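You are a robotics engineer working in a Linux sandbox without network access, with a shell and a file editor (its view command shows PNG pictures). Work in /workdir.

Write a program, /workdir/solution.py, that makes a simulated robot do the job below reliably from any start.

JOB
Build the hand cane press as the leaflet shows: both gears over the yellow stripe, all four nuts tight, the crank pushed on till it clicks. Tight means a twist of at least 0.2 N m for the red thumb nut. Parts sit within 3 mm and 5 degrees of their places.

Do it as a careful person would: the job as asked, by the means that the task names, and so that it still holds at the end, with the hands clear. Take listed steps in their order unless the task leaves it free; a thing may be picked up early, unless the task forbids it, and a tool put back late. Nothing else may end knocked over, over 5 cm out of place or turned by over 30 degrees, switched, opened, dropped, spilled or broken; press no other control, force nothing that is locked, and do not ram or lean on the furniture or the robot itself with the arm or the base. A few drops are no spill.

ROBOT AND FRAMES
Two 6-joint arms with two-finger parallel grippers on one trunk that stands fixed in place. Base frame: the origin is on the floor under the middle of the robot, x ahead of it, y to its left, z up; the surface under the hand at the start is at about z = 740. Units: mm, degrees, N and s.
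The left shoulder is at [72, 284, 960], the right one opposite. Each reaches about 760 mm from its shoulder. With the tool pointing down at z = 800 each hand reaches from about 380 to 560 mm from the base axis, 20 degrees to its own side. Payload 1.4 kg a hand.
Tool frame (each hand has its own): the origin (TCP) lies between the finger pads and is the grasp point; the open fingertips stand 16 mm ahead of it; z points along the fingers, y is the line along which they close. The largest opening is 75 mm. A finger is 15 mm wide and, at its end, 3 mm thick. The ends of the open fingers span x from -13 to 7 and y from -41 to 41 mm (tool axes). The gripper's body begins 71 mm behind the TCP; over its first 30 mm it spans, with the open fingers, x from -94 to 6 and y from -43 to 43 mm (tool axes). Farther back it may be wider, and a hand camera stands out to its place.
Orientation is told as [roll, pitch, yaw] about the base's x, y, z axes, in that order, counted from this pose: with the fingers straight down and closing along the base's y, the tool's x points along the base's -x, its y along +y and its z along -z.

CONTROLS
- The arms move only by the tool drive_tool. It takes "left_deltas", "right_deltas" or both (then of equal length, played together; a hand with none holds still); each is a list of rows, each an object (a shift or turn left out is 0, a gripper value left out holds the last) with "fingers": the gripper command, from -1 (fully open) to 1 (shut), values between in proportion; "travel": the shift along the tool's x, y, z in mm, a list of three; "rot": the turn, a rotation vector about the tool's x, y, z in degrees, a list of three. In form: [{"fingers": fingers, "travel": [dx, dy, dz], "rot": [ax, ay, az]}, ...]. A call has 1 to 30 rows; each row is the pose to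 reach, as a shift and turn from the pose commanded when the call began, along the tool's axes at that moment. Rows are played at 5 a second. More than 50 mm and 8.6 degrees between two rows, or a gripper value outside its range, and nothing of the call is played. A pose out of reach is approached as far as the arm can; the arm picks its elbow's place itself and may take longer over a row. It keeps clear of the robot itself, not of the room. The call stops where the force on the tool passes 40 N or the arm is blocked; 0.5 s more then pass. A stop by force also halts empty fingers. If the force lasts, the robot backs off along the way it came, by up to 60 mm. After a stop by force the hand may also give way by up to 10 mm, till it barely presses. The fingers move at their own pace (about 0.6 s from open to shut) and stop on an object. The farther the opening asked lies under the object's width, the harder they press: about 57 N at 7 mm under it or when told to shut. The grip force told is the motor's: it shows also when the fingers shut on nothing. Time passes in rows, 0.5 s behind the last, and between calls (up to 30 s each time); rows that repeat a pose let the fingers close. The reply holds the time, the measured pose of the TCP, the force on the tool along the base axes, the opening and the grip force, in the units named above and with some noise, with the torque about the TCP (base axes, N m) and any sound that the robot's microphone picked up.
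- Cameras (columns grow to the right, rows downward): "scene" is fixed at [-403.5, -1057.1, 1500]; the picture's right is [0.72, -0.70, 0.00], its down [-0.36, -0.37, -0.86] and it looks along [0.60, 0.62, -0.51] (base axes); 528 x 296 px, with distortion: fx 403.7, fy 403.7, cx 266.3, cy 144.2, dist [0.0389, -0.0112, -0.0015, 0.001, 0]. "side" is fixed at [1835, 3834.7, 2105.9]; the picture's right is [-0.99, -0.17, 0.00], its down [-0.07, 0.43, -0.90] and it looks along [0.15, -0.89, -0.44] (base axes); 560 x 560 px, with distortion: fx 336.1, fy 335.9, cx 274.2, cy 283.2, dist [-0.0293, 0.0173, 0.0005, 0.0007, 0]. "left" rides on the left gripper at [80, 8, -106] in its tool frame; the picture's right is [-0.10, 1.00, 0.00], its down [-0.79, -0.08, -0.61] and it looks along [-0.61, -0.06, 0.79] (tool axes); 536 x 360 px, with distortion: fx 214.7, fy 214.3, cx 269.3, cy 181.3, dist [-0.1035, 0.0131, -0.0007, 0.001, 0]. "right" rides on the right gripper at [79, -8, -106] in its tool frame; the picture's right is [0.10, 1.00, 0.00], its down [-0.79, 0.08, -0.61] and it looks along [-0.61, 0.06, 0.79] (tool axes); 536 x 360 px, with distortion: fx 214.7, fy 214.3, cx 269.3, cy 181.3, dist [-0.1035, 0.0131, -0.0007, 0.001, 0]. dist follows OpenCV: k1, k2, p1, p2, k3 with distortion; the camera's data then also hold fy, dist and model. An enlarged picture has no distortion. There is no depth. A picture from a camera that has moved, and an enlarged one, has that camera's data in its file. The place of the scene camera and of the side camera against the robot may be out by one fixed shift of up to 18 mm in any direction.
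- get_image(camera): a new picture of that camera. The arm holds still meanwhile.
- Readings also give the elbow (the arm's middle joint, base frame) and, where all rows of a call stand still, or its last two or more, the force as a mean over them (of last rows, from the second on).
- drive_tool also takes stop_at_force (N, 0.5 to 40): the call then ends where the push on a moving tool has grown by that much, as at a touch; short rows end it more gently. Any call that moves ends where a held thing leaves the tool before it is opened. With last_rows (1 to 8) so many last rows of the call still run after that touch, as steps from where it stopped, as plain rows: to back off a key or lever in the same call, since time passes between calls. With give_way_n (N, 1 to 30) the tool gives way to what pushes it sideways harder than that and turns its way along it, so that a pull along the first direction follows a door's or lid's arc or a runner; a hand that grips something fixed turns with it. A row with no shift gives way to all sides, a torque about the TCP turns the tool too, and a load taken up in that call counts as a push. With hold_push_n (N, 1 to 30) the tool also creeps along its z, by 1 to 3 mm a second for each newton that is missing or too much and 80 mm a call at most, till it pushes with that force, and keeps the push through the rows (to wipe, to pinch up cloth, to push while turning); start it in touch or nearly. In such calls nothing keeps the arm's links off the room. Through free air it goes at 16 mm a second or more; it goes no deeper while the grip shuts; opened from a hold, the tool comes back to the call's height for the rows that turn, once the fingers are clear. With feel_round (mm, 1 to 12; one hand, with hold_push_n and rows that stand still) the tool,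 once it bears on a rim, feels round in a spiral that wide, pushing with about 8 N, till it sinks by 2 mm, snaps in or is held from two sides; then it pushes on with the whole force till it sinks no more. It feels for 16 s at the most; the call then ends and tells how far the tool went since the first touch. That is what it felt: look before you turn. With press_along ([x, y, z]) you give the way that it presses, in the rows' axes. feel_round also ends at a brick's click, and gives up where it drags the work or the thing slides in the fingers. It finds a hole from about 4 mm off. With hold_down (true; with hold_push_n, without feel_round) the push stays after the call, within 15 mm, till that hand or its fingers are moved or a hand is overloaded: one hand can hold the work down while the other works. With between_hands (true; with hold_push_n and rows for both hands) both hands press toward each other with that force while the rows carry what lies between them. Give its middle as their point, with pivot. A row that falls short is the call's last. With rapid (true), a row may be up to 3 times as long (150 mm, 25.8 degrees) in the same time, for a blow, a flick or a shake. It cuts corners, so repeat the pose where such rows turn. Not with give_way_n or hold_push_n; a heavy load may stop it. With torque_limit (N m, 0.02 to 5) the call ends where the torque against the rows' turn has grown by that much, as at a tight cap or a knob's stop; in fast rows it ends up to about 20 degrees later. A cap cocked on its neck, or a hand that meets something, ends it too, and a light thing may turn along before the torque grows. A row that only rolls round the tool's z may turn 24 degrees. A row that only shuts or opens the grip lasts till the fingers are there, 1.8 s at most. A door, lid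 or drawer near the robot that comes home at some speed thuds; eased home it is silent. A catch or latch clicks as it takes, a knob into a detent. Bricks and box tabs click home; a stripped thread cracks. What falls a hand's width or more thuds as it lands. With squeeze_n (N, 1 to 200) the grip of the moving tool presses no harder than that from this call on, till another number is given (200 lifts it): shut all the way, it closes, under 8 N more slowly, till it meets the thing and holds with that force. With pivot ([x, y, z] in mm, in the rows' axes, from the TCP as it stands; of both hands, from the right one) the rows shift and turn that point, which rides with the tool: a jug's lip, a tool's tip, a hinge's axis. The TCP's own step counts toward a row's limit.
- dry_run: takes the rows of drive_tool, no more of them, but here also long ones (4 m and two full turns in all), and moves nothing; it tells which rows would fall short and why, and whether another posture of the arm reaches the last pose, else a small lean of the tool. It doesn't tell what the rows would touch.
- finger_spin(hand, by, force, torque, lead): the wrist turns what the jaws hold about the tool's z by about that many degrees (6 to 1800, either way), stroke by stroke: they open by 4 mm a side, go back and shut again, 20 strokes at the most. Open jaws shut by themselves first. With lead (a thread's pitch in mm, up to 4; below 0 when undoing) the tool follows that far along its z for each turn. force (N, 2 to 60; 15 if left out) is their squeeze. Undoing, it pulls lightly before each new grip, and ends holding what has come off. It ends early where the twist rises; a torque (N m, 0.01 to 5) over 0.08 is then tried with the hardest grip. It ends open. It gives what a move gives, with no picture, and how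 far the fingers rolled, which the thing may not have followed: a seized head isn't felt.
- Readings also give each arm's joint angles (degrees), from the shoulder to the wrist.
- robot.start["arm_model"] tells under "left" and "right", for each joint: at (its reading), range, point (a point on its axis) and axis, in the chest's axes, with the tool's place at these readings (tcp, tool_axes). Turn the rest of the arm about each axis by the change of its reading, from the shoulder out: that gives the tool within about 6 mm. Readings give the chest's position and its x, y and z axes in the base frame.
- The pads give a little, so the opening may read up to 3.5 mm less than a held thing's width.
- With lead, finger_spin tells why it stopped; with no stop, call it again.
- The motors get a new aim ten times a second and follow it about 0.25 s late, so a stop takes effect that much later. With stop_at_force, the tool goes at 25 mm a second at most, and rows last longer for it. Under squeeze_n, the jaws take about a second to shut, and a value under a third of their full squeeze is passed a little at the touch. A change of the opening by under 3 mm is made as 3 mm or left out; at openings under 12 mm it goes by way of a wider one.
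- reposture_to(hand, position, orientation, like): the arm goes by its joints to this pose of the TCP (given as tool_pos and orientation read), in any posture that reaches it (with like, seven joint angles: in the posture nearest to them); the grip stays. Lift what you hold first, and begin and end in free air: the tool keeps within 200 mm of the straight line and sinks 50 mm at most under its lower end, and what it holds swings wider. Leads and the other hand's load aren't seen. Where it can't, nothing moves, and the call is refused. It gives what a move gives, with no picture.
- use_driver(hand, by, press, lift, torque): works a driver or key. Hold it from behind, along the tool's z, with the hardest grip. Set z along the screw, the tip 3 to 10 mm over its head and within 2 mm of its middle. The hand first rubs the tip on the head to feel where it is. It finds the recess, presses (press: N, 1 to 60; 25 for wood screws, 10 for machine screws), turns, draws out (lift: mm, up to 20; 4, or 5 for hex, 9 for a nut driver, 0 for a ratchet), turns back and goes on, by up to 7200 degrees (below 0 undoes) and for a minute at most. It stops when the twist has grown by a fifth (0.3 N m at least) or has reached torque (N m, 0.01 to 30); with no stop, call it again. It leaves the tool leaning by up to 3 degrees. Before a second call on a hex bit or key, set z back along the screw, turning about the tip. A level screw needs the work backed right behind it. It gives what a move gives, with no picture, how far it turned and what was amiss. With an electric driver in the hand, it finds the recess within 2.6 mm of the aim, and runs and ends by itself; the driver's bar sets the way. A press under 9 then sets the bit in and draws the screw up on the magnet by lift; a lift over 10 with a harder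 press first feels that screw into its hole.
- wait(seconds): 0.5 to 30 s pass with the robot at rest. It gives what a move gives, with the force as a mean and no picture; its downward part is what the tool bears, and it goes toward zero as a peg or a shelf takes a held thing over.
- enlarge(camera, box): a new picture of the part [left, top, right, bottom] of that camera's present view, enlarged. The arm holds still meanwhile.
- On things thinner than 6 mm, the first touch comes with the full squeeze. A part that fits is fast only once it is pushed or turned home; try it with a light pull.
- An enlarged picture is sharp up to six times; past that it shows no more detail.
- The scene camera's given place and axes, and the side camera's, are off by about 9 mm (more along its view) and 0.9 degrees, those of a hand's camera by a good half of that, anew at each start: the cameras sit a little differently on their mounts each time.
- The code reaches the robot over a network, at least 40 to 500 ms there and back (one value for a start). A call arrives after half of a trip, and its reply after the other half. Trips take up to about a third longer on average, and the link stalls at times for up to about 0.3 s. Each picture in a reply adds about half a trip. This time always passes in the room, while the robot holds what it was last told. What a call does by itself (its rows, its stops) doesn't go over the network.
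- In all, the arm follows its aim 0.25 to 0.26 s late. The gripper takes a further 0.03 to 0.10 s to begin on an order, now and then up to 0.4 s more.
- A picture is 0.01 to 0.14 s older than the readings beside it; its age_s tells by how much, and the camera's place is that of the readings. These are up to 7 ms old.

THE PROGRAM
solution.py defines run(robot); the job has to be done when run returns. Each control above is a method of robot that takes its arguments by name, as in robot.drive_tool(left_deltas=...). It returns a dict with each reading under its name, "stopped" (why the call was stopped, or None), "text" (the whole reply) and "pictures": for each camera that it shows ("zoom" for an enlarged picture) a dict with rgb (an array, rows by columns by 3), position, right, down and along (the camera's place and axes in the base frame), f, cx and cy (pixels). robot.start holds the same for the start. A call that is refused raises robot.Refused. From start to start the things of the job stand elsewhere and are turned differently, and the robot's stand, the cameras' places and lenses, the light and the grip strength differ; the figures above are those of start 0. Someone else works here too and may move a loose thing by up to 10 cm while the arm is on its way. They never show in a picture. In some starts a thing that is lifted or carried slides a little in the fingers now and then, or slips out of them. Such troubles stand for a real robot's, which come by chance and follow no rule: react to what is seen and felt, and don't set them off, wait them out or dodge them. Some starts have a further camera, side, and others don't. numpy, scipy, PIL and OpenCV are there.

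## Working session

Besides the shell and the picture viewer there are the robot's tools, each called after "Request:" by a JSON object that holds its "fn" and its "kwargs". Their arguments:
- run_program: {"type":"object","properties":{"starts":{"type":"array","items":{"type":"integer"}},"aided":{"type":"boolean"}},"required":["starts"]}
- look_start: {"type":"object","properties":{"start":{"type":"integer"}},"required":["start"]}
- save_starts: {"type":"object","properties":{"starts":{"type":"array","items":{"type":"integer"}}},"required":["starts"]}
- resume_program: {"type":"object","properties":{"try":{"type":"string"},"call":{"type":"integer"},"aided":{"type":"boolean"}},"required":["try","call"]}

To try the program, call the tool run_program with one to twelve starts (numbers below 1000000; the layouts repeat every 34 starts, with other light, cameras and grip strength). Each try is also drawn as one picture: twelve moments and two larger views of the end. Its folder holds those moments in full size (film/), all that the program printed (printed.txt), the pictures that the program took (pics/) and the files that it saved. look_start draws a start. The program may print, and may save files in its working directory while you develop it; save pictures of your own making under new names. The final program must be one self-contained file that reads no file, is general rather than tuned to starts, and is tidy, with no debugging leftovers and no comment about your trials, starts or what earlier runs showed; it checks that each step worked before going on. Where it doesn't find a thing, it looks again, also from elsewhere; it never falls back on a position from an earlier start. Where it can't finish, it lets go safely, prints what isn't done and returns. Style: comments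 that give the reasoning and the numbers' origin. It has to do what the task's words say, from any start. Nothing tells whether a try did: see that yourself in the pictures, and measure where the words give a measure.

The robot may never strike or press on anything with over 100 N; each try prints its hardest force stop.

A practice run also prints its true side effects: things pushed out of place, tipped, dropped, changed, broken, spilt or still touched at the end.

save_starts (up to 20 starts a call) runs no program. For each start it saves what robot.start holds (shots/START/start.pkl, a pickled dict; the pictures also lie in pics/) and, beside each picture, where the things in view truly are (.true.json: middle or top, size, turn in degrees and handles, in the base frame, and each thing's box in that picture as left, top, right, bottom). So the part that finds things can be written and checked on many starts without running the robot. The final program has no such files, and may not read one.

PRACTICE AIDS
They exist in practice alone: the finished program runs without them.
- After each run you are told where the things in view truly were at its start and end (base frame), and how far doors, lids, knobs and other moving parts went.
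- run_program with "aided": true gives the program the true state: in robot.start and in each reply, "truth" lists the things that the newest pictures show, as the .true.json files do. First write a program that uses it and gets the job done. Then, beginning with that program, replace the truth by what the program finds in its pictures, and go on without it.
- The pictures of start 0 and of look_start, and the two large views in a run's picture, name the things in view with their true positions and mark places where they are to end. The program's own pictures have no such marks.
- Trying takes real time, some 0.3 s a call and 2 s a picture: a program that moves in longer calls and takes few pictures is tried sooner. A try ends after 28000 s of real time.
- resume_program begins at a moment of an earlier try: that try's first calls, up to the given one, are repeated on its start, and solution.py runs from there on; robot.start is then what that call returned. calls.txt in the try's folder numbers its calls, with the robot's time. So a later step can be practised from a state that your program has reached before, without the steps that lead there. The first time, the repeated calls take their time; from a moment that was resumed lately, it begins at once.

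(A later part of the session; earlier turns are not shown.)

```bash
cd /workdir && cat src/60_hand.py src/70_kinds.py src/80_grips.py
```

```text
# ----------------------------------------------------------------------------
# One arm with its gripper and camera. All poses here are true ones, as far as
# they are known; the motors' readings differ from them by self.error(q).
# ----------------------------------------------------------------------------
WIDEST = 75.0
# How far each joint's aim has to lead before friction lets it move, in degrees (from the readings).
DEADBAND = np.array([0.3, 0.8, 0.65, 0.6, 0.55, 0.55])
# Shaking the aim to and fro, less each row, leaves the joints in the middle of their dead bands.
# The signs make the joints' effects on the tool partly cancel.
SHAKE = DEADBAND * (1, 1, -1, -1, 1, 1)
FADING = (2.5, -2.2, 1.9, -1.6, 1.3, -1.0, 0.7, 0.0)
GIVE = np.degrees(1 / np.array([80, 80, 80, 10, 10, 10.0]))      # degrees that a joint yields for each N m
FINGER_SHAPES = [Shape([p * (1, s, 1) for p in finger_pieces(0)], pitch=30) for s in (1, -1)]
BODY_SHAPE = Shape([box((-94, 8), (-45, 45), (-101, -65))], pitch=30)


class Mishap(Exception):
    """A try has gone wrong, but another may work."""


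class Hand:
    def __init__(self, robot, name):
        self.robot, self.name, self.side, self.reply = robot, name, SIDES[name], robot.start
        self.optics = robot.start['pictures'][name]
        self.told_mount = inv(self.read_pose()) @ camera_pose(self.optics)
        self.mount = self.told_mount        # the camera in tool axes
        self.gains = np.ones(3)             # the camera's colour correction
        self.offsets = np.zeros(6)          # true joint angles less read ones
        self.bias = np.zeros(6)             # what the aims must lead by at rest, beyond the load's share
        self.weight = 0.0                   # of the load, in N
        self.push = np.zeros(3)             # the force that the load is to press with, in N
        self.command = self.read_pose()
        self.read_q = joints(self.side, self.command)
        self.stopped, self.clicked = None, False
        self.mate = None                    # the other hand
        self.part, self.held = None, None   # what it carries, and that part's pose in tool axes
        self.width = 0.0                    # the opening when it took that part
        self.slipped_at = None              # where it was when a part last slipped
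        self.retreat = []                   # tool poses that lead out of the press, the last one first

    # -- state ---------------------------------------------------------------
    def reading(self, key):
        return np.array(self.reply[f'{self.name}_{key}'], float)

    def read_pose(self):
        axes = Rotation.from_euler('xyz', self.reading('orientation'), degrees=True).as_matrix()
        return pose(self.reading('tool_pos'), axes @ TOOL_DOWN)

    def error(self, q):
        return self.offsets + sag(q)

    def slack(self, tools):
        """Degrees to the nearest joint limit at each tool pose. The elbow swings fast near full reach: it counts a third."""
        q = joints(self.side, tools)
        q -= self.error(q)
        return np.minimum((q - LOWEST) / (1, 1, 3, 1, 1, 1), HIGHEST - q).min(-1)

    @property
    def q(self):
        return self.read_q + self.error(self.read_q)

    def droop(self, q):
        """How far the motors' aim has to lie beyond posture q to bear the load and to push there.

        The joints are soft, so this pushes straight where an aim beyond the work would bend the wrist.
        """
        force = self.weight * UP + self.push
        if not force.any():
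            return self.bias
        point = 14 * UP if self.part is None else self.held[:3, 3]      # the fingertips, or the load's middle
        return self.bias + GIVE * np.degrees(levers(self.side, q, point) @ force / 1000)

    @property
    def tool(self):
        return forward(self.side, self.q)

    @property
    def opening(self):
        return float(self.reading('opening'))

    def note(self, reply, command):
        self.reply, self.command = reply, command
        self.read_q = joints(self.side, self.read_pose())

    def take(self, reply, command):
        self.note(reply, command)
        self.clicked |= any(sound in reply['text'].partition('heard:')[2] for sound in ('click', 'snap'))
        self.stopped = reply['stopped'] or 'out of reach' in reply['text']
        if self.stopped:      # that moves the commands of both arms, by amounts that the reply doesn't tell
            self.mate.reply = reply
            self.mate.resync()
            self.resync()

    # -- motion --------------------------------------------------------------
    def aim_for(self, q):
        """What the motors are told for a true posture."""
        return np.clip(q - self.error(q) + self.droop(q),
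                       LOWEST + (-20, -20, -4, 0.5, 0.5, 0.5), HIGHEST + (20, 5, 5, -0.5, -0.5, -0.5))

    def rows(self, aims, opening=None):
        """drive_tool rows for a list of joint aims, and the command that they end at."""
        poses = forward(self.side, np.array([self.aim_for(q) for q in aims]))
        rows = [{'travel': D[:3, 3].tolist(), 'rot': rotvec(D[:3, :3]).tolist()} for D in inv(self.command) @ poses]
        if opening is not None:
            for row in rows:
                row['fingers'] = float(np.clip(1 - 2 * opening / WIDEST, -1, 1))
        return rows, poses[-1]

    def spaced(self, aims, rapid=False):
        """The aims with more put in between where a row would be too long for drive_tool."""
        last, longer = joints(self.side, self.command), 3 if rapid else 1
        last, out = last + self.error(last) - self.droop(last), []
        for q in aims:
            for n in itertools.count(1):
                steps = np.linspace(last, q, n + 1)
                T = forward(self.side, np.array([self.aim_for(s) for s in steps]))
                if norm(np.diff(T[:, :3, 3], axis=0)).max() < 46 * longer and max(
                        norm(rotvec(a[:3, :3].T @ b[:3, :3])) for a, b in zip(T, T[1:])) < 7.9 * longer:
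                    break
            out += list(steps[1:])
            last = q
        return out

    def play(self, aims, opening=None, **options):
        """Plays joint aims, one a row. False if the robot stopped on the way."""
        aims = self.spaced(aims, options.get('rapid'))
        for i in range(0, len(aims), 30):
            rows, command = self.rows(aims[i:i + 30], opening)
            self.take(self.robot.drive_tool(**{self.name + '_deltas': rows}, **options), command)
            if self.part and (self.opening < self.width - 2.5 or 'left the tool' in str(self.stopped)):
                self.slipped_at, self.width = self.tool[:3, 3], self.opening
                raise Mishap(f'the {self.part.kind.name} slipped')
            if self.stopped:
                return False
        return True

    def led(self, path):
        """Aims for a path of joint angles: each joint that has to move is led by its dead band."""
        aims, stuck = [], self.q
        for q in path:
            moves = np.abs(q - stuck) > 0.12
            aims.append(q + DEADBAND * np.sign(q - stuck) * moves)
            stuck = np.where(moves, q, stuck)
        return aims

    def straight(self, start, end, mm=25, degrees=5):
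        return joints(self.side, np.array(line(start, end, mm, degrees)))

    def glide(self, T, mm=25, opening=None, **options):
        return self.play(self.led(self.straight(self.tool, T, mm)), opening, **options)

    def back_out(self):
        """Leaves the press the way it came. False if it is held back."""
        corners, self.retreat, self.push = [self.tool] + self.retreat[::-1], [], np.zeros(3)
        if len(corners) > 1:
            self.play(self.led(np.vstack([self.straight(a, b, 8) for a, b in zip(corners, corners[1:])])))
        return norm(gap(self.tool, corners[-1])[:3]) < 18

    def settle(self, T, within=1.0, tries=3, fading=FADING):
        """Brings the tool to rest at T by the readings, as near as friction allows. Returns the distance left."""
        q = joints(self.side, T)
        for _ in range(tries):
            if norm(gap(self.tool, T)[:3]) < within or not self.play([q + k * SHAKE for k in fading]):
                break
            self.bias = np.clip(self.bias + 0.45 * (q - self.q), -1.8, 1.8)
        return norm(gap(self.tool, T)[:3])

    def rattle(self, T, push, shakes=(1.5, -1.5, 1.5, -1.5, 0)):
        """Aims at T, pushes (N) and shakes: the joints don't stick, and what it holds finds a hole 2 mm off."""
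        self.push = push
        self.play([joints(self.side, T) + k * SHAKE for k in shakes])
        self.push = np.zeros(3)

    def relax(self):
        """Aims where the arm stands, so that it no longer pushes or carries anything."""
        self.push, self.weight = np.zeros(3), 0.0
        self.play([self.q] * 2)

    @staticmethod
    def squared(held, planned):
        """A part's pose in the hand once the pads have centred it and turned it square to them."""
        R = least_turn(held[:3, :3] @ planned[1, :3], Y_AXIS) @ held[:3, :3]
        pinched = inv(planned)[:3, 3]
        return pose(apply(held, pinched) * (1, 0, 1) - R @ pinched, R)

    def touches(self, shape, held):
        """Whether both pads would bear on a part that lay so in the hand."""
        pads = [box((-12, -6, 0, 6), [side * self.opening / 2], (-6, 0, 5, 10, 15)) for side in (1, -1)]
        return all(shape.distance(apply(inv(held), pad)).min() < 2.5 for pad in pads)

    def grip(self, opening, squeeze=200):
        """Moves the fingers alone; such a row lasts till they are there. A squeeze of 200 N is no limit."""
        row = {'fingers': float(np.clip(1 - 2 * opening / WIDEST, -1, 1))}
        self.take(self.robot.drive_tool(**{self.name + '_deltas': [row]}, squeeze_n=squeeze), self.command)

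    def resync(self):
        """Gives the arm an absolute aim where it stands, so that the command is known again."""
        T = self.read_pose()
        angles = Rotation.from_matrix(T[:3, :3] @ TOOL_DOWN).as_euler('xyz', degrees=True)
        self.note(self.reply, T)
        with contextlib.suppress(self.robot.Refused):
            self.note(self.robot.reposture_to(hand=self.name, position=T[:3, 3].tolist(), orientation=angles.tolist(),
                                              like=self.reading('joint angles').tolist()), T)

    # -- sight ---------------------------------------------------------------
    def screens(self, tool, grown=1.0):
        half = self.opening / 2
        return [(FINGER_SHAPES[0], tool @ shift(y=half), grown), (FINGER_SHAPES[1], tool @ shift(y=-half), grown),
                (BODY_SHAPE, tool, 3.0)]

    def look(self, points=None, margin=15):
        """An enlarged picture round the points with so many mm to spare, or of the whole view."""
        size = np.array(self.optics['rgb'].shape[1::-1])
        low, high = np.zeros(2), size
        if points is not None:
            X = apply(inv(self.tool @ self.mount), np.atleast_2d(points))
            depth = np.maximum(X[:, 2:], 40)
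            x = np.clip(np.vstack([(X[:, :2] + s * margin) / depth for s in (-1, 1)]), -1.5, 1.5)
            r2, (k1, k2) = np.sum(x * x, axis=1, keepdims=True), self.optics['dist'][:2]
            u = x * (1 + k1 * r2 + k2 * r2 ** 2) * self.optics['f'] + (self.optics['cx'], self.optics['cy'])
            low, high = np.clip(u.min(0), 0, size), np.clip(u.max(0), 0, size)
            half = np.maximum((high - low) / 2, (45, 30))      # six times enlarged is the most that is sharp
            middle = np.clip((low + high) / 2, half, size - half)
            low, high = middle - half, middle + half
        data = self.robot.enlarge(camera=self.name, box=[int(round(v)) for v in (*low, *high)])['pictures']['zoom']
        # The picture's own camera pose is fresher than the last reply's readings.
        self.read_q = joints(self.side, camera_pose(data) @ inv(self.told_mount))
        tool = self.tool
        return Picture(data, tool @ self.mount, self.screens(tool), self.gains)

    def find_mount(self):
        """Learns where the camera truly sits on the hand from where it sees the fingers. False if that is in doubt."""
        fingers = Shape(mirrored(finger_pieces(self.opening), 'y'))
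        self.mount, tool = self.told_mount, self.tool
        picture = self.look(apply(tool, fingers.corners[fingers.corners[:, 2] > -50]), 8)
        picture.screens = [(BODY_SHAPE, tool, 3.0)]
        # The mounts are off by some 5 mm and half a degree. From a single start the fit may stick on the wrong edges.
        T = max([fit(picture, fingers, tool @ shift(*off), springs(5, 0.5), (24, 16, 10, 6, 4), 'dark', (), tool, 600)
                 for off in itertools.product((-7, 0, 7), repeat=3)], key=lambda found: found[1])[0]
        self.mount = inv(T) @ picture.camera
        # A true fit meets two thirds of the edges or more.
        return fit(picture, fingers, T, springs(0.3, 0.05), (4,), most=600)[1] > 0.63


def drive_both(hands, aims, openings=(None, None), **options):
    """Plays a list of aims for each hand together; the shorter list waits at its end."""
    aims = [hand.spaced(a) for hand, a in zip(hands, aims)]
    count = max(len(a) for a in aims)
    aims = [a + a[-1:] * (count - len(a)) for a in aims]
    for i in range(0, count, 30):
        calls = [hand.rows(a[i:i + 30], o) for hand, a, o in zip(hands, aims, openings)]
        reply = hands[0].robot.drive_tool(**{h.name + '_deltas': rows for h, (rows, _) in zip(hands, calls)}, **options)
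        hands[0].note(reply, calls[0][1])
        hands[1].take(reply, calls[1][1])
        if hands[1].stopped:
            return False
    return True


# ----------------------------------------------------------------------------
# The kinds of part: how they look, how they may lie, and how to hold them
# ----------------------------------------------------------------------------
X_AXIS, Y_AXIS = np.eye(3)[:2]
HALF_TURN = [np.eye(4), turn('z', 180)]
ANY_SIDE_UP = HALF_TURN + [turn('x', 180), turn('y', 180)]


def all_round(axis):
    return [turn(axis, a) for a in range(0, 360, 15)]


class Kind:
    """weight: in N. sure: a likeness that only a true fit reaches. twins: the turns that leave the part as it was.
    ups: its directions that point up when it rests flat."""

    def __init__(self, name, count, weight, shape, colour, sure, twins, ups, leans=True):
        self.name, self.count, self.weight, self.shape, self.colour = name, count, weight, shape, colour
        self.sure, self.twins, self.leans = sure, np.array(twins), leans
        self.rests = [least_turn(np.array(up) + 1e-6, UP) for up in ups]
        self.flat = self.distinct([rot('z', a) @ R for R in self.rests for a in range(0, 360, 6)], 4)
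        self.tilted = None

    def distinct(self, turns, degrees):
        """Thins out a list of turns, so that no two, twins counted, lie closer than so many degrees."""
        kept = turns[0][None]
        for R in turns[1:]:
            traces = (R @ self.twins[:, :3, :3]).reshape(-1, 9) @ kept.reshape(-1, 9).T
            if traces.max() < 1 + 2 * np.cos(np.radians(degrees + 7.5 * (len(self.twins) > 4))):
                kept = np.concatenate([kept, R[None]])
        return kept

    def any_way(self):
        """Turns that cover all the ways in which it might lean."""
        if self.tilted is None:
            slim = self.shape.radius > 45      # a long part leans by little, but its heading matters more
            leans = [rot('x', a) @ rot('y', b) for a in (-16, 0, 16) for b in (-8, 0, 8)]
            turns = ([R @ lean for R in self.flat for lean in leans] if slim else
                     list(Rotation.random(3000, random_state=0).as_matrix()))
            self.tilted = self.distinct(turns, 6 if slim else 15)
        return self.tilted

    def lowest(self, R):
        """The height of its lowest point above its origin, for a turn or a stack of them."""
        return (R[..., 2, :] @ self.shape.corners.T).min(-1)


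PAN = Kind('pan', 1, 0.6, pan_shape(), 'grey', 0.73, HALF_TURN, [UP, Y_AXIS])
STRAINER = Kind('strainer', 1, 0.5, strainer_shape(), 'grey', 0.74, HALF_TURN, [UP], False)
BRASS = Kind('brass block', 2, 1.7, block_shape(13.8, 1, 0), 'brass', 0.68, HALF_TURN, [UP, -UP, X_AXIS, Y_AXIS])
WHITE = Kind('white block', 2, 0.5, block_shape(26.8, 1, 1), 'white', 0.69, ANY_SIDE_UP, [UP, X_AXIS, Y_AXIS])
BLACK = Kind('black block', 2, 0.3, block_shape(12.8, 0, 1), 'dark', 0.72, HALF_TURN, [UP, -UP, X_AXIS, Y_AXIS])
SHORT = Kind('short roller', 1, 5.0, roller_shape(78), 'grey or dark', 0.6, all_round('x'), [UP], False)
LONG = Kind('long roller', 1, 5.3, roller_shape(103), 'grey or dark', 0.6, all_round('x'), [UP], False)
BRIDGE = Kind('bridge', 2, 0.7, bridge_shape(), 'grey', 0.74, ANY_SIDE_UP, [UP, X_AXIS], False)
NUT = Kind('nut', 4, 0.2, nut_shape(), 'red', 0.72, all_round('z'), [UP, -UP, X_AXIS])
FEED = Kind('feed plate', 1, 0.3, feed_shape(), 'yellow', 0.62, HALF_TURN, [UP, -UP, Y_AXIS])
CRANK = Kind('crank', 1, 1.0, crank_shape(), 'green or red', 0.58, [np.eye(4)], [X_AXIS, Y_AXIS, -Y_AXIS])
# How many to look for, the plainest to see first. Both rollers are sought as short ones and told apart later.
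SOUGHT = {kind: kind.count + (kind is SHORT) for kind in (FEED, CRANK, NUT, BRASS, SHORT, PAN, STRAINER, WHITE, BRIDGE, BLACK)}
ROLLERS, BLOCKS, PLATES = (SHORT, LONG), (BRASS, WHITE, BLACK), (PAN, STRAINER, BRIDGE, FEED)
FRAME = frame_shape()


# ----------------------------------------------------------------------------
# The room that a hand takes up, the grips on each kind of part, and the parts' places
# ----------------------------------------------------------------------------
PLAY = 5.0        # room between each open finger and the part
AMPLE = 8.0       # more clearance than this makes no difference


def hand_samples():
    """Points on one finger, and on the rest of the hand, each with the margin it needs as a fourth column."""
    tip = prism('z', [16], [(-6, 0), (6, 0), (6, 3), (-6, 3)])      # the fingertips stand 16 mm ahead of the TCP
    first, *others = finger_pieces(0)
    end, root = Shape([np.vstack([tip, first]), others[0]], pitch=4), Shape(others[1:], pitch=9)
    finger = [np.vstack([s.points[s.sharp], s.skin]) for s in (end, root)]
    finger = np.vstack([np.c_[p, np.full(len(p), margin)] for p, margin in zip(finger, (0.5, 1.5))])
    body = Shape([box((-91, 4), (-40, 40), (-98, -70))], pitch=9)
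    rack = box(np.linspace(-91, 3, 12), np.linspace(-36, 36, 9), [-69])      # close enough together to meet a stud
    wrist = lathe('z', [(z, 22) for z in range(-110, -200, -15)], (-44, 0), 10)
    bracket, camera = np.linspace((-20, 0, -124), (80, 0, -116), 12), [(86, y, -114) for y in (-8, 8)]
    rest = [(np.vstack([body.points, body.skin, rack]), 5), (wrist, 12), (bracket, 8), (camera, 14)]
    return finger, np.vstack([np.c_[p, np.full(len(p), margin)] for p, margin in rest])


FINGER_SAMPLES, BODY_SAMPLES = hand_samples()
HAND_SAMPLES = np.vstack([FINGER_SAMPLES, FINGER_SAMPLES * (1, -1, 1, 1), BODY_SAMPLES]).astype(np.float32)
HAND_OPENS = np.repeat(np.float32([0.5, -0.5, 0]), [len(FINGER_SAMPLES), len(FINGER_SAMPLES), len(BODY_SAMPLES)])
# A few of its outermost points, for a quick test against the table.
HAND_CORNERS = np.insert(np.vstack([prism('y', (-5, 5), [(7, 17), (-7, 17), (-15.5, 4), (96, -114)]),
                                    box((-96, 8), (-44, 44), (-102, -66))]), 3, 1, axis=1)


def hand_points(tools, openings):
    tools = np.asarray(tools, np.float32)
    points = HAND_SAMPLES[:, :3] @ tools[:, :3, :3].transpose(0, 2, 1) + tools[:, None, :3, 3]
    return points + (np.float32(openings).reshape(-1, 1) * HAND_OPENS)[..., None] * tools[:, None, :3, 1]


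def room(points, margins, solids):
    """For each row of points, the least distance to the solids less the points' margins, at most AMPLE."""
    out = np.full(len(points), AMPLE)
    reach = AMPLE + margins
    for shape, T in solids:
        corners = apply(T, shape.probes)
        rows, columns = np.nonzero(points[..., 2] - reach < corners[:, 2].max())
        near = points[rows, columns]
        for k in (0, 1):
            keep = np.abs(near[:, k] - corners[:, k].mean()) < np.ptp(corners[:, k]) / 2 + reach[columns]
            rows, columns, near = rows[keep], columns[keep], near[keep]
        for i in range(0, len(rows), 20000):
            part = slice(i, i + 20000)
            np.minimum.at(out, rows[part], shape.distance(apply(inv(T), near[part])) - margins[columns[part]])
    return out


def pinches(point, across, down, width, angles, backs, cost=0.0):
    """Grips that close along across, at point. The fingers point along down, turned about across by each
    of the angles; the TCP stays so many mm (backs) short of the point. Each is (tool pose, width, cost)."""
    for a, (rank, back), side in itertools.product(angles, enumerate(backs), (1, -1)):
        y, z = side * np.array(across), from_rotvec(np.array(across) * a) @ down
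        yield pose(point - back * z, np.array([np.cross(y, z), y, z]).T), width, cost + 0.6 * rank


def give_grips(kind, *families):
    """Keeps the grips that differ and in which only the pads touch the part. kind.grips[i, j] is grip i on twin j."""
    tools, widths, costs = [np.array(a) for a in zip(*itertools.chain(*families))]
    free = room(hand_points(tools, widths + 4), HAND_SAMPLES[:, 3], [(kind.shape, np.eye(4))]) > 0
    kept = []
    for i in np.flatnonzero(free):
        if not kept or np.abs((kind.twins @ tools[i])[:, None] - tools[kept]).max((2, 3)).min() > 0.01:
            kept.append(i)
    kind.grips, kind.widths, kind.grip_costs = kind.twins @ tools[kept][:, None], widths[kept], costs[kept]


def block_grips(half):
    """Across the faces, as it goes between the posts; or across a flange, to stand it up.

    To tip it over, the hand leans one way for taking it and the other way for setting it down; with
    its body toward the table, it can lean by little more than 35 degrees.
    """
    return (pinches((0, 0, half - 10), X_AXIS, -UP, 25, range(-180, 180, 10), (2, 6, 10, 14)),
            pinches((10.6, 0, half - 13.8), Y_AXIS, -X_AXIS, 40, range(-105, 106, 15), (0, 4), 2),
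            *[pinches((9, 0, z), Y_AXIS, -X_AXIS, 40, np.arange(-65, 66, 5), (4, 8), 3) for z in (half - 6, 6 - half)])


def roller_grips():
    """Across the body. The gear draws the centre of weight some 10 mm its way."""
    return [pinches((x, 0, 0), Y_AXIS, -UP, 49, range(-50, 51, 10), (2,), ((x + 10) / 25) ** 2) for x in range(-40, 41, 10)]


for block, half in ((BRASS, 13.8), (WHITE, 26.8), (BLACK, 12.8)):
    give_grips(block, *block_grips(half))
for roller in ROLLERS:
    give_grips(roller, *roller_grips())
give_grips(NUT, pinches((0, 0, 3), Y_AXIS, -UP, 26, range(-180, 180, 10), (6, 8)))
give_grips(BRIDGE, *[pinches((0, y, 3), X_AXIS, -UP, 22, range(-70, 71, 10), (6, 8.5, 11), y / 10) for y in (0, 15)])
give_grips(FEED, pinches((0, 0, 3), X_AXIS, -UP, 48, range(-70, 71, 10), (5, 7.5)),
           pinches((21, 0, 0), Y_AXIS, -UP, 31, range(-180, 180, 15), (3, 6, 10), 2))
give_grips(PAN, *[pinches((x, 0, 2), Y_AXIS, -UP, 56, range(-50, 51, 10), (5, 8), (x / 35) ** 2) for x in range(0, 45, 4)],
           pinches((53.3, 0, 6), X_AXIS, -UP, 1.1, range(-60, 61, 10), (6, 9), 3))
give_grips(STRAINER, pinches((0, 0, 7), X_AXIS, -UP, 40, range(-60, 61, 10), (8.5, 11)),
           pinches((0, 0, 7), Y_AXIS, -UP, 3, range(-50, 51, 10), (8.5, 11), 1))
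give_grips(CRANK, *[pinches((x, 0, 0), rot('x', a) @ Y_AXIS, -X_AXIS, 25, range(-120, 121, 15), [back], x / 3 - 5)
                    for a in range(0, 180, 30) for x, back in ((15, 4), (18, 6), (19, 9))],
           pinches((12, 0, 0), X_AXIS, -UP, 24, range(-150, 151, 15), (3, 6), 3),
           *[pinches((36, 0, -73), a, -X_AXIS, 20, range(-135, 136, 15), (5, 8), 4) for a in (Y_AXIS, UP)])


class Place:
    """Where a part belongs, in press axes. way: the offsets from there along which it comes in, the farthest
    first; the hand looks and corrects at those listed in stations. drop: how far it may slide down by itself.
    lean: by how many degrees it is tipped about x at each offset, and spin: by how many for good."""

    def __init__(self, kind, where, way, stations, drop=0.0, lean=(), spin=0):
        self.kind, self.pose, self.stations, self.drop = kind, pose(where, rot('x', spin)), stations, drop
        self.way = [pose(np.add(where, offset), rot('x', spin + a))
                    for offset, a in itertools.zip_longest(way, lean, fillvalue=0)]
        self.part, self.done = None, False
        self.turns = 0.0      # how far a nut has been screwed on here


def from_above(kind, where, mouths, drop=0.0):
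    """mouths: the heights of its underside at which to look; it starts clear of the studs."""
    foot = where[2] + kind.lowest(np.eye(3))
    return Place(kind, where, [(0, 0, z - foot) for z in (STUD_TOP + 22, *mouths)], range(1, len(mouths) + 1), drop)


def leaflet():
    """The leaflet's steps in their order, each a list of places. The heights stack up from the parts' sizes."""
    sides, mouth = (CHEEK_X, -CHEEK_X), POST_TOP + 6
    return [[Place(PAN, (0, 0, FLOOR_TOP + 13.6), [(0, -85, 156), (0, 0, 152), (0, 0, 75), (0, 0, 14)], [1, 2], 3, (12, 12))],
            [from_above(STRAINER, (0, 0, FLOOR_TOP + 14), (mouth + 4, FLOOR_TOP + 35, FLOOR_TOP + 8), 3)],
            [from_above(BRASS, (x, 0, WALL_TOP + 15), (mouth,), 60) for x in sides],
            [from_above(SHORT, (0, 0, WALL_TOP + 29.5), (mouth, WALL_TOP + 32), 3)],
            [from_above(WHITE, (x, 0, WALL_TOP + 56), (mouth,), 30) for x in sides],
            [from_above(LONG, (0, 0, WALL_TOP + 83), (mouth, WALL_TOP + 86), 3)],
            [from_above(BLACK, (x, 0, WALL_TOP + 96), (mouth,), 22) for x in sides],
            [from_above(BRIDGE, (x, 0, POST_TOP + 7.5), (STUD_TOP + 5,), 3) for x in sides],
            [from_above(NUT, (x, y, POST_TOP + 22), (STUD_TOP + 4,)) for y in (STUD_Y, -STUD_Y) for x in sides],
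            [Place(FEED, (0, PIN_Y, PIER_TOP + 12.5), [(0, -35, 110), (0, -35, 30), (0, -2, 23)], [2], 3)],
            # The roller turns, so one of these will do for the crank; best with its arm hanging down.
            [Place(CRANK, (86, 0, WALL_TOP + 83), [(45, 0, 40), (45, 0, 0), (23, 0, 0)], [2], spin=a)
             for a in range(-90, 121, 30)]]
```

```bash
cd /workdir && cat src/85_plan.py; cat src/40_models.py
```

```text
# ----------------------------------------------------------------------------
# Planning: which hand takes a part how, and where it is put down on the way
# ----------------------------------------------------------------------------
HOVER = 60.0      # above a grip, the fingertips then clear the tallest loose part
CRADLES = Shape(mirrored([box((56, 68), (-18, 18), (-32, 0))], 'x'), pitch=10)
# Turns of the tool about the middle of the pads that lower one finger, with or without drawing back by 3 mm.
SKEWS = [shift(z=7 - back) @ turn('x', a) @ shift(z=-7) for a in (12, -12, 24, -24) for back in (0, 3)]


def strain(room):
    """The cost of a posture with so many degrees left to the joints' limits."""
    return np.where(room > 4, (np.maximum(14 - room, 0) / 5) ** 2, np.inf)


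def tightness(clearance):
    return np.where(clearance > 0, 4 * (1 - clearance / AMPLE) ** 2, np.inf)


def lifted(tools, mm):
    """Tool poses raised by so many mm, in the plane of the pads so that they slide off what they held."""
    out = np.array(tools)
    y = out[..., :3, 1]
    out[..., :3, 3] += mm * unit(UP - y[..., 2:] * y)
    return out


class World:
    """What is known to lie where."""

    def __init__(self, hands):
        self.hands, self.press, self.ground, self.parts, self.fixtures = hands, None, None, [], []
        self.missed = []      # (side, tool pose) of the grips that came to nothing

    def solids(self, *without, press=None):
        press = self.press if press is None else press
        return ([(FRAME, press)] + self.fixtures +
                [(p.kind.shape, press @ p.pose if p.fitted else p.pose) for p in self.parts if p not in without])

    def screens(self, part, press=None):
        """What may hide a part from a camera."""
        return [(shape, T, 1.0) for shape, T in self.solids(part, press=press) if shape is not CRADLES]

    def hovering(self, kind, T):
        """How far a part at pose T would be above its rest on the table, a board or cradles."""
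        if np.all(np.abs(apply(inv(self.press) @ T, kind.shape.middle)[:2]) < FRAME.probes[-1, :2]):
            return 0.0      # it lies in the press, at whatever height it shows
        corners = apply(T, kind.shape.corners)
        return (corners[:, 2] - (TABLE_Z + BOARD + CRADLE if kind in ROLLERS else self.ground.height(corners))).min()

    def clearance(self, side, tools, openings, solids, load=None, spare=0.0):
        """Of the hand and forearm at each tool pose, and of the points (tool axes) of what it holds.

        It is reckoned up to AMPLE + spare.
        """
        q = joints(side, tools)
        reach, height = wrist_point(q)
        wrist = shoulder(side) + rot('z', q[:, 0])[..., 0] * (reach[:, None] + 20) + UP * height[:, None]
        knuckle = tools[:, :3, 3] - HAND * tools[:, :3, 2] - TCP_OFF_AXIS * tools[:, :3, 0]
        points, margins = [hand_points(tools, openings), np.stack([wrist, knuckle], 1)], [HAND_SAMPLES[:, 3], [48, 48]]
        if load is not None:
            points.append(load @ tools[:, :3, :3].transpose(0, 2, 1) + tools[:, None, :3, 3])
            margins.append(np.full(len(load), 3))
        points, margins = np.concatenate(points, 1).astype(np.float32), np.concatenate(margins)
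        out = room(points, margins + spare, solids) + spare
        rows, columns = np.nonzero(points[..., 2] - margins < TABLE_Z + BOARD + AMPLE + spare)
        low = points[rows, columns]
        # A fingertip that brushes the table does no harm, so less room is wanted there.
        np.minimum.at(out, rows, 3 * (low[:, 2] - margins[columns] - self.ground.height(low)))
        # The robot's trunk ends about 175 mm ahead of its axis and 925 mm up.
        out = np.minimum(out, (np.maximum(points[..., 0] - 175, points[..., 2] - 925) - margins).min(1))
        # The leaflet leans back by about a third of its height.
        some = points[:, ::7]
        return np.minimum(out, (25 + 0.35 * (some[..., 2] - TABLE_Z) - self.ground.beyond(some)).min(1))

    def reach_costs(self, side, tools, level=TABLE_Z):
        """The cost of each of these tool poses above a bare top at that level."""
        cost = np.full(tools.shape[:-2], np.inf)
        lowest = (tools[..., 2, :] @ HAND_CORNERS.T).min(-1)
        down = (tools[..., 2, 2] < -0.15) & (np.abs(tools[..., 2, 1]) < 0.9) & (lowest > level)
        tools, slack = tools[down], self.hands[side].slack
        cost[down] = strain(np.minimum(slack(tools), slack(lifted(tools, HOVER)))) + (1 + tools[:, 2, 2]) ** 2 * 4
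        return cost

    def table_costs(self, side, widths, tools, solids, wanted=True):
        """As reach_costs for the wanted ones of some grips, with the solids and the table in the way."""
        cost = np.where(np.reshape(wanted, (-1, 1)), self.reach_costs(side, tools), np.inf)
        for mm in (0, 25, HOVER):
            i, j = np.nonzero(cost < np.inf)
            if len(i):
                tight = tightness(self.clearance(side, lifted(tools[i, j], mm), np.minimum(widths[i] + 2 * PLAY, WIDEST), solids))
                cost[i, j] += tight if mm == 0 else 0.2 * tight
        for tool in [T for other, T in self.missed if other == side]:
            cost += 8 * ((norm(tools[..., :3, 3] - tool[:3, 3]) < 30) & ((tools[..., :3, :3] * tool[:3, :3]).sum((-1, -2)) > 2.7))
        return cost

    def pick_costs(self, side, part, later=None, without=None):
        """The cost of each grip on a part where it lies, the tool's poses for them, and the part's span between the fingers.

        later: what each grip will cost afterward. Unless a good one fits square, the fingers may
        also close askew; the part then rights itself between the pads.
        """
        kind, wanted = part.kind, True if later is None else later < np.inf
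        tools = part.pose @ kind.grips
        options = [(self.table_costs(side, kind.widths, tools, self.solids(part, without), wanted), tools, kind.widths)]
        if later is None or (options[0][0].min(1) + later).min() > later.min() + 12:
            skewed = [(tools @ skew, kind.widths, norm(gap(np.eye(4), skew))) for skew in SKEWS]
            for a in (15, -15, 30, -30, 45, -45)[:6 if kind in PLATES else 0 if kind in ROLLERS else 2]:
                swung = turn('z', a) @ tools
                swung[..., :3, 3] += (tools - swung)[..., :3, :] @ (0, 0, 7, 1)
                skewed.append((swung, (kind.widths + 15 * np.sin(np.radians(abs(a)))) / np.cos(np.radians(a)), abs(a)))
            wanted = wanted & (options[0][0].min(1) == np.inf)
            options += [(self.table_costs(side, spans, other, self.solids(without), wanted) + 6 + degrees / 3, other, spans)
                        for other, spans, degrees in skewed]
        costs, tools, spans = [np.array(column) for column in zip(*options)]
        k, (i, j) = costs.argmin(0), np.indices(costs.shape[1:])
        return costs[k, i, j], tools[k, i, j], spans[k, i]

    def place_costs(self, side, place, press, hand=None):
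        """The cost of each grip for fitting a part, and how far above its place the hand has to let go.

        Given a hand that holds it already, only that grip is judged, and by 3 mm and degrees more kindly.
        """
        kind, solids = place.kind, [(FRAME, press)] + [(p.kind.shape, press @ p.pose) for p in self.parts if p.fitted]
        grips, widths, grace = kind.grips, kind.widths, 0
        if hand:
            grips, widths, grace = inv(hand.held)[None, None], np.array([hand.width]), 3
        corners = [*place.way, place.pose]
        poses = corners[:1] + [T for a, b in zip(corners, corners[1:]) for T in line(a, b, 5 if place.drop > 10 else 15, 5)]
        cost = np.zeros(grips.shape[:2])
        drop, going = np.full(cost.shape, np.inf), np.ones(cost.shape, bool)
        if kind is CRANK:    # it is pushed on by its hub; the farther the wrist is off the shaft's line, the more it bends
            going = (norm(grips[..., 1:3, 3]) < 10 + 2 * grace) & (np.abs(grips[..., 0, 1]) < 0.5)
            cost = (norm((grips @ (-TCP_OFF_AXIS, 0, -HAND, 1))[..., 1:3]) / 60) ** 2 + angle(place.pose[:3, 2], UP) / 15
        for T in poses:
            i, j = np.nonzero(going)
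            tools, offset = press @ T @ grips[i, j], T[:3, 3] - place.pose[:3, 3]
            here = strain(self.hands[side].slack(tools) + grace) + np.where(tools[:, 2, 2] < 0.1 + 0.05 * grace, 0, np.inf)
            ok = here < np.inf
            if ok.any():
                here[ok] += tightness(self.clearance(side, tools[ok], widths[i[ok]] + 7, solids) + 0.5 + grace)
            ok = here < (np.where(norm(offset) < place.drop, 2 + cost[i, j], np.inf) if place.drop > 10 else np.inf)
            going[i, j] = ok
            cost[i[ok], j[ok]], drop[i[ok], j[ok]] = np.maximum(cost[i, j], here)[ok], norm(offset)
        if kind is NUT:      # the camera has to see its top from well above, and held upright it doesn't swivel
            sight_line = unit((grips @ self.hands[side].mount[:, 3])[..., :3])
            cost = cost + 8 * (1 + grips[..., 2, 2]) + (np.maximum(angle(sight_line, UP) - 45, 0) / 12) ** 2
        return np.where(drop <= place.drop + 0.1 + grace, cost + drop / 15, np.inf), drop

    def strokes(self, side, place, grip):
        """For every 5 degrees that a grip on a nut is turned clockwise, how much farther the hand can turn from there."""
        tools = self.press @ place.pose @ turn('z', -np.arange(0, 360, 5)) @ grip
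        # The hand comes from above. Up there, with the arm nearly straight, the wrist can stay 15 degrees short of its aim.
        free = (self.hands[side].slack(tools) > 5) & (self.hands[side].slack(shift(z=35) @ tools) > 5.5)
        if free.any():
            free[free] = self.clearance(side, shift(z=3) @ tools[free], 42, self.solids(place.part)) > 0
        # A step must also be a short one for the wrist, which can't pass from one end of its roll to the other.
        q = joints(side, tools)
        free &= np.roll(free, -1) & (np.abs(np.roll(q, -1, axis=0) - q).max(1) < 20)
        return 5 * np.cumprod([np.roll(free, -k) for k in range(46)], axis=0).sum(0)

    def resting_places(self, kind, solids):
        """Spots well inside the table's edge that are clear of the solids.

        Returns for each spot the poses in which a part could rest there, and their costs.
        """
        ground, shape, cells = self.ground, kind.shape, self.ground.cells.copy()
        cells[..., 2] = ground.height(cells)
        free = np.min([solid.distance(apply(inv(T), cells[::2, ::2] + z * UP)) for solid, T in solids for z in (5, 25)], axis=0)
        spots = cells[::5, ::5].reshape(-1, 3)
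        spots = spots[(ground.within(ground.table, spots) > min(shape.radius, 45) + 15) & (ground.beyond(spots) < -shape.radius)]
        rests = kind.flat[::1 if len(kind.twins) > 4 else 3]
        outlines = (box(*np.linspace(shape.probes[0], shape.probes[-1], 4).T) - shape.middle) @ rests.transpose(0, 2, 1)
        covered = spots[:, None, None, :2] + outlines[..., :2]      # by each spot and way of resting
        index = np.round((covered - cells[0, 0, :2]) @ ground.bench[:2, 1::-1] / (2 * ground.CELL)).astype(int)
        index = tuple(np.moveaxis(np.clip(index, 0, np.array(free.shape) - 1), -1, 0))
        clear, board = free[index].min(-1), ground.on_board(cells[::2, ::2])[index]
        cost = np.where(clear > 10, (np.maximum(60 - clear, 0) / 20) ** 2, np.inf)
        cost += (norm(spots[:, None, :2] - (400, 0)) / 250) ** 2      # rather where both hands reach well
        cost += 25 * ((board.min(-1) < 2) & (board.max(-1) > -8))      # on a board's edge it would lean
        cost += 3 * (1 - (rests[:, None] @ kind.twins[:, :3, :3])[..., 2, 2].max(-1))      # rather upright
        best = []
        for k in np.argsort(cost.min(1)):
            if len(best) < 24 and all(norm(spots[k] - spots[best]) > 44):
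                best.append(k)
        poses = [[pose(spot - R @ shape.middle * (1, 1, 0) - UP * kind.lowest(R), R) for R in rests] for spot in spots[best]]
        return np.array(poses), cost[best]

    def stopover(self, part, starts, ends, keep_out=()):
        """Where to put a part down so that a hand can take it to its place from there.

        starts and ends: for each side, the costs of the grips for taking it now and for fitting it.
        Returns (cost, side, pose, that side's grip costs there), or None.
        """
        kind, solids = part.kind, self.solids(part) + list(keep_out)
        poses, extra = self.resting_places(kind, solids)
        levels = poses[:, 0, 2, 3] + kind.lowest(poses[:, 0, :3, :3])
        reach = {side: np.vstack([self.reach_costs(side, some[:, None, None] @ kind.grips, level).min(-1)
                                  for some, level in zip(poses, levels)]) for side in starts}
        spots, poses, extra = np.indices(extra.shape)[0].ravel(), poses.reshape(-1, 4, 4), extra.ravel()
        # To put it down just as it lies would gain nothing.
        alike = np.einsum('ijk,ljk->il', poses[:, :3, :3], (part.pose @ kind.twins)[:, :3, :3]).max(1) > 2.95
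        extra[alike & (norm(poses[:, :3, 3] - part.pose[:3, 3]) < 20)] = np.inf
        first, last = [{side: cost.min(1) + kind.grip_costs for side, cost in costs.items()} for costs in (starts, ends)]

        def cheapest(costs, there):
            return np.min([(costs[side] + there[side]).min(-1) for side in there], axis=0)

        def total(there):
            return cheapest(first, there) + np.minimum(cheapest(last, there), 80)

        # A grip that won't do for fitting it may still do for carrying it on to a second stop.
        onward = extra + cheapest(last, reach)
        last = {side: np.minimum(last[side], 25 + kind.grip_costs + (reach[side] + onward[:, None]).min(0)) for side in reach}
        bounds = extra + total(reach)
        best, tried = (np.inf,), np.zeros(spots[-1] + 1)
        for k in np.argsort(bounds):
            if bounds[k] >= best[0] - 3 or tried.sum() >= 30 and best[0] < np.inf:
                break
            if tried[spots[k]] < (4 if best[0] < np.inf else 10):
                tried[spots[k]] += 1
                wanted = {side: (first[side] < np.inf) | (last[side] + reach[side][k] < bounds[k] + 8) for side in starts}
                tools = poses[k] @ kind.grips
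                there = {side: self.table_costs(side, kind.widths, tools, solids, wanted[side]) for side in starts}
                cost = extra[k] + total({side: there[side].min(1) for side in there})
                if cost < best[0]:
                    side = min(there, key=lambda side: (first[side] + there[side].min(1)).min())
                    best = (cost, side, poses[k], there[side])
        return best if best[0] < np.inf else None


# ----------------------------------------------------------------------------
# The kit. Sizes were measured in enlarged pictures of the parts.
# Press axes: origin under the middle of the base, x along the rollers to the
# crank, y away from the feed side, z up. Each part's axes are those of the
# press when it is in its place, with the origin in its middle.
# ----------------------------------------------------------------------------
TABLE_Z = 740.0
BOARD = 8.0           # thickness of the two boards that the parts lie on
CRADLE = 4.7          # a roller's cradles hold its gear this high above the board
CHEEK_X = 64.0        # middle of a cheek
STUD_Y, STUD_TOP, POST_TOP = 30.0, 181.5, 153.0
PIN_Y, PIN_TOP, PIER_TOP = -59.2, 103.7, 86.9
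FLOOR_TOP, WALL_TOP = 14.4, 43.5


def face_circle(axis, place, radius, middle, facing, sides=16):
    return prism(axis, [place], circle(radius, middle, sides)), np.eye(3)['xyz'.index(axis)] * facing


def frame_shape():
    x = (CHEEK_X - 7.7, CHEEK_X + 7.7)
    post = prism('x', x, [(16.3, WALL_TOP), (41.7, WALL_TOP), (41.7, POST_TOP), (20.3, POST_TOP), (16.3, POST_TOP - 4)])
    stud = lathe('z', [(POST_TOP, 3.7), (STUD_TOP - 0.7, 3.7), (STUD_TOP, 3.2)], (CHEEK_X, STUD_Y), 16)
    pin = lathe('z', [(PIER_TOP, 3.7), (PIN_TOP - 3.9, 3.7), (PIN_TOP, 2)], (CHEEK_X, PIN_Y), 16)
    wall = prism('x', x, [(-71.9, FLOOR_TOP), (72.4, FLOOR_TOP), (57.8, WALL_TOP), (-71.9, WALL_TOP)])
    pier = box(x, (-71.9, -41.7), (WALL_TOP, PIER_TOP))
    gusset = prism('x', x, [(41.7, WALL_TOP), (57.8, WALL_TOP), (41.7, 88.9)])
    cheek = mirrored([post, stud], 'y') + [pin, wall, pier, gusset]
    rails = mirrored([box((-30.4, 30.4), (28.2, 34), (FLOOR_TOP, 16.8))], 'y')
    stripe = prism('z', [FLOOR_TOP], [(-96.2, -75), (-77.6, -75), (-77.6, 75), (-96.2, 75)])
    shape = Shape(mirrored(cheek, 'x') + rails + [box((-99.3, 99.3), (-77.5, 77.5), (2.3, FLOOR_TOP))], [(stripe, UP)], 3.0)
    x, y, z = shape.points.T
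    shape.plain = (z < np.where(y < -50, PIER_TOP, POST_TOP) + 0.1) & (x > -75)      # not steel, not the stripe
    return shape


def block_shape(half, saddle_up, saddle_down):
    """A web between the posts with a flange on each face, and half-round saddles for the shafts."""
    a = np.radians([0, 22.5, 45, 67.5, 90])
    ys, depths = [*(7.5 * np.sin(a)), 15.3], [*(7.5 * np.cos(a)), 0]
    slices = [prism('x', (-12.6, 12.6), [(ys[k], z) for k in (i, i + 1) for z in
                                        (half - saddle_up * depths[k], saddle_down * depths[k] - half)])
              for i in range(5)]
    return Shape(mirrored(slices + mirrored([box((8.7, 12.6), (15.3, 19.9), (-half, half))], 'x'), 'y'), pitch=1.0)


def bridge_shape():
    """Its long edges say nothing of where it ends, so the holes get many samples."""
    holes = [face_circle('z', 6.8 * s, 5, (0, STUD_Y * t), s, 40) for s in (1, -1) for t in (1, -1)]
    return Shape([box((-11, 11), (-43.9, 43.9), (-6.8, 6.8))], holes, 2.2, shiny=True)


def nut_shape():
    """A red body with twelve ribs on a brass boss. Its distance is told from its size, so the ribs count."""
    rib = np.array([(12.2, -3.27), (13.5, 0), (12.2, 3.27)])
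    ribs = [prism('z', (-4, 8), np.vstack([rib, -rib])) @ rot('z', a) for a in range(0, 180, 30)]
    bore = [face_circle('z', 8 * s, 4.1, (0, 0), s) for s in (1, -1)]
    shape = Shape(ribs + [lathe('z', [(-8, 7.8), (-4, 7.8)], sides=24)], bore, 1.0)
    shape.plain = shape.points[:, 2] > -4.1
    shape.sharp &= np.abs(shape.tangents[:, 2]) < 0.5      # the ribs are shaded as if round
    return shape


def feed_shape():
    holes = [face_circle('z', z, 5, (CHEEK_X * t, 0), s) for s, z in ((1, -7.4), (-1, -12)) for t in (1, -1)]
    fins = mirrored([box((18.1, 23.8), (-15.3, 15.3), (-7.4, 11.3))], 'x')
    return Shape([box((-74, 74), (-15.3, 15.3), (-12, -7.4))] + fins, holes, 1.5)


def pan_shape():
    def wall(low, high):
        return np.array([(*p, -13.3) for p in low] + [(*p, 13.3) for p in high])
    side = wall(itertools.product((-52.8, 52.8), (26.2, 27.3)), itertools.product((-54, 54), (27.3, 28.4)))
    end = wall(itertools.product((51.7, 52.8), (-27.3, 27.3)), itertools.product((52.9, 54), (-28.4, 28.4)))
    floor = box((-52.8, 52.8), (-27.3, 27.3), (-13.3, -12))
    return Shape(mirrored([side], 'y') + mirrored([end], 'x') + [floor], pitch=1.5, shiny=True)


def strainer_shape():
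    feet = mirrored(mirrored([box((38, 42), (14, 18), (-10.5, -3.5))], 'x'), 'y')
    return Shape([box((-49, 49), (-24, 24), (-3.5, -2)), box((-20, 20), (-1.5, 1.5), (-2, 10.6))] + feet, pitch=1.5)


def roller_shape(end):
    """The gear's teeth and the body's flutes show as smooth outlines of about these radii."""
    return Shape([lathe('x', [(-92, 27.3), (-80, 27.3)], sides=32), lathe('x', [(-50.3, 24.3), (50.3, 24.3)], sides=32),
                  lathe('x', [(-94, 6.7), (end - 1, 6.7), (end, 6)], sides=16)])


def crank_shape():
    """The origin is the mouth of the socket; the arm hangs down."""
    end = (0, -73.3)
    return Shape([lathe('x', [(0, 11.7), (1, 12.7), (23.3, 12.7), (24.3, 11.7)], sides=24),
                  box((1.6, 7.3), (-7.8, 7.8), (end[1], 0)), lathe('x', [(1.3, 10.2), (8.2, 10.2)], end),
                  lathe('x', [(8.2, 7.8), (22, 10.2), (56.2, 10.2), (58.9, 6)], end)],
                 [face_circle('x', 0, 8.4, (0, 0), -1)], 1.5)


# One finger in tool axes, from its inner face: z, lowest x, highest x, thickness at these two, set-back.
FINGER = np.array([(13.3, -5.1, 6.1, 1.0, 2.5, 0), (3.7, -14.2, 6.2, 1.1, 4.2, 0), (-13.7, -28.4, 6.7, 5.5, 7.2, 0.7),
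                   (-32.7, -44.1, 7.2, 12.1, 14.7, 1.8), (-50.7, -64.5, 6.3, 21.5, 23.4, 1.5), (-64.7, -95, 6.9, 25.6, 28, 0.9)])


def finger_pieces(opening):
    cuts = [np.array([(lo, back, z), (hi, back, z), (hi, t_hi, z), (lo, t_lo, z)]) + (0, opening / 2, 0)
            for z, lo, hi, t_lo, t_hi, back in FINGER]
    return [np.vstack(cuts[i:i + 2]) for i in range(len(cuts) - 1)]
```

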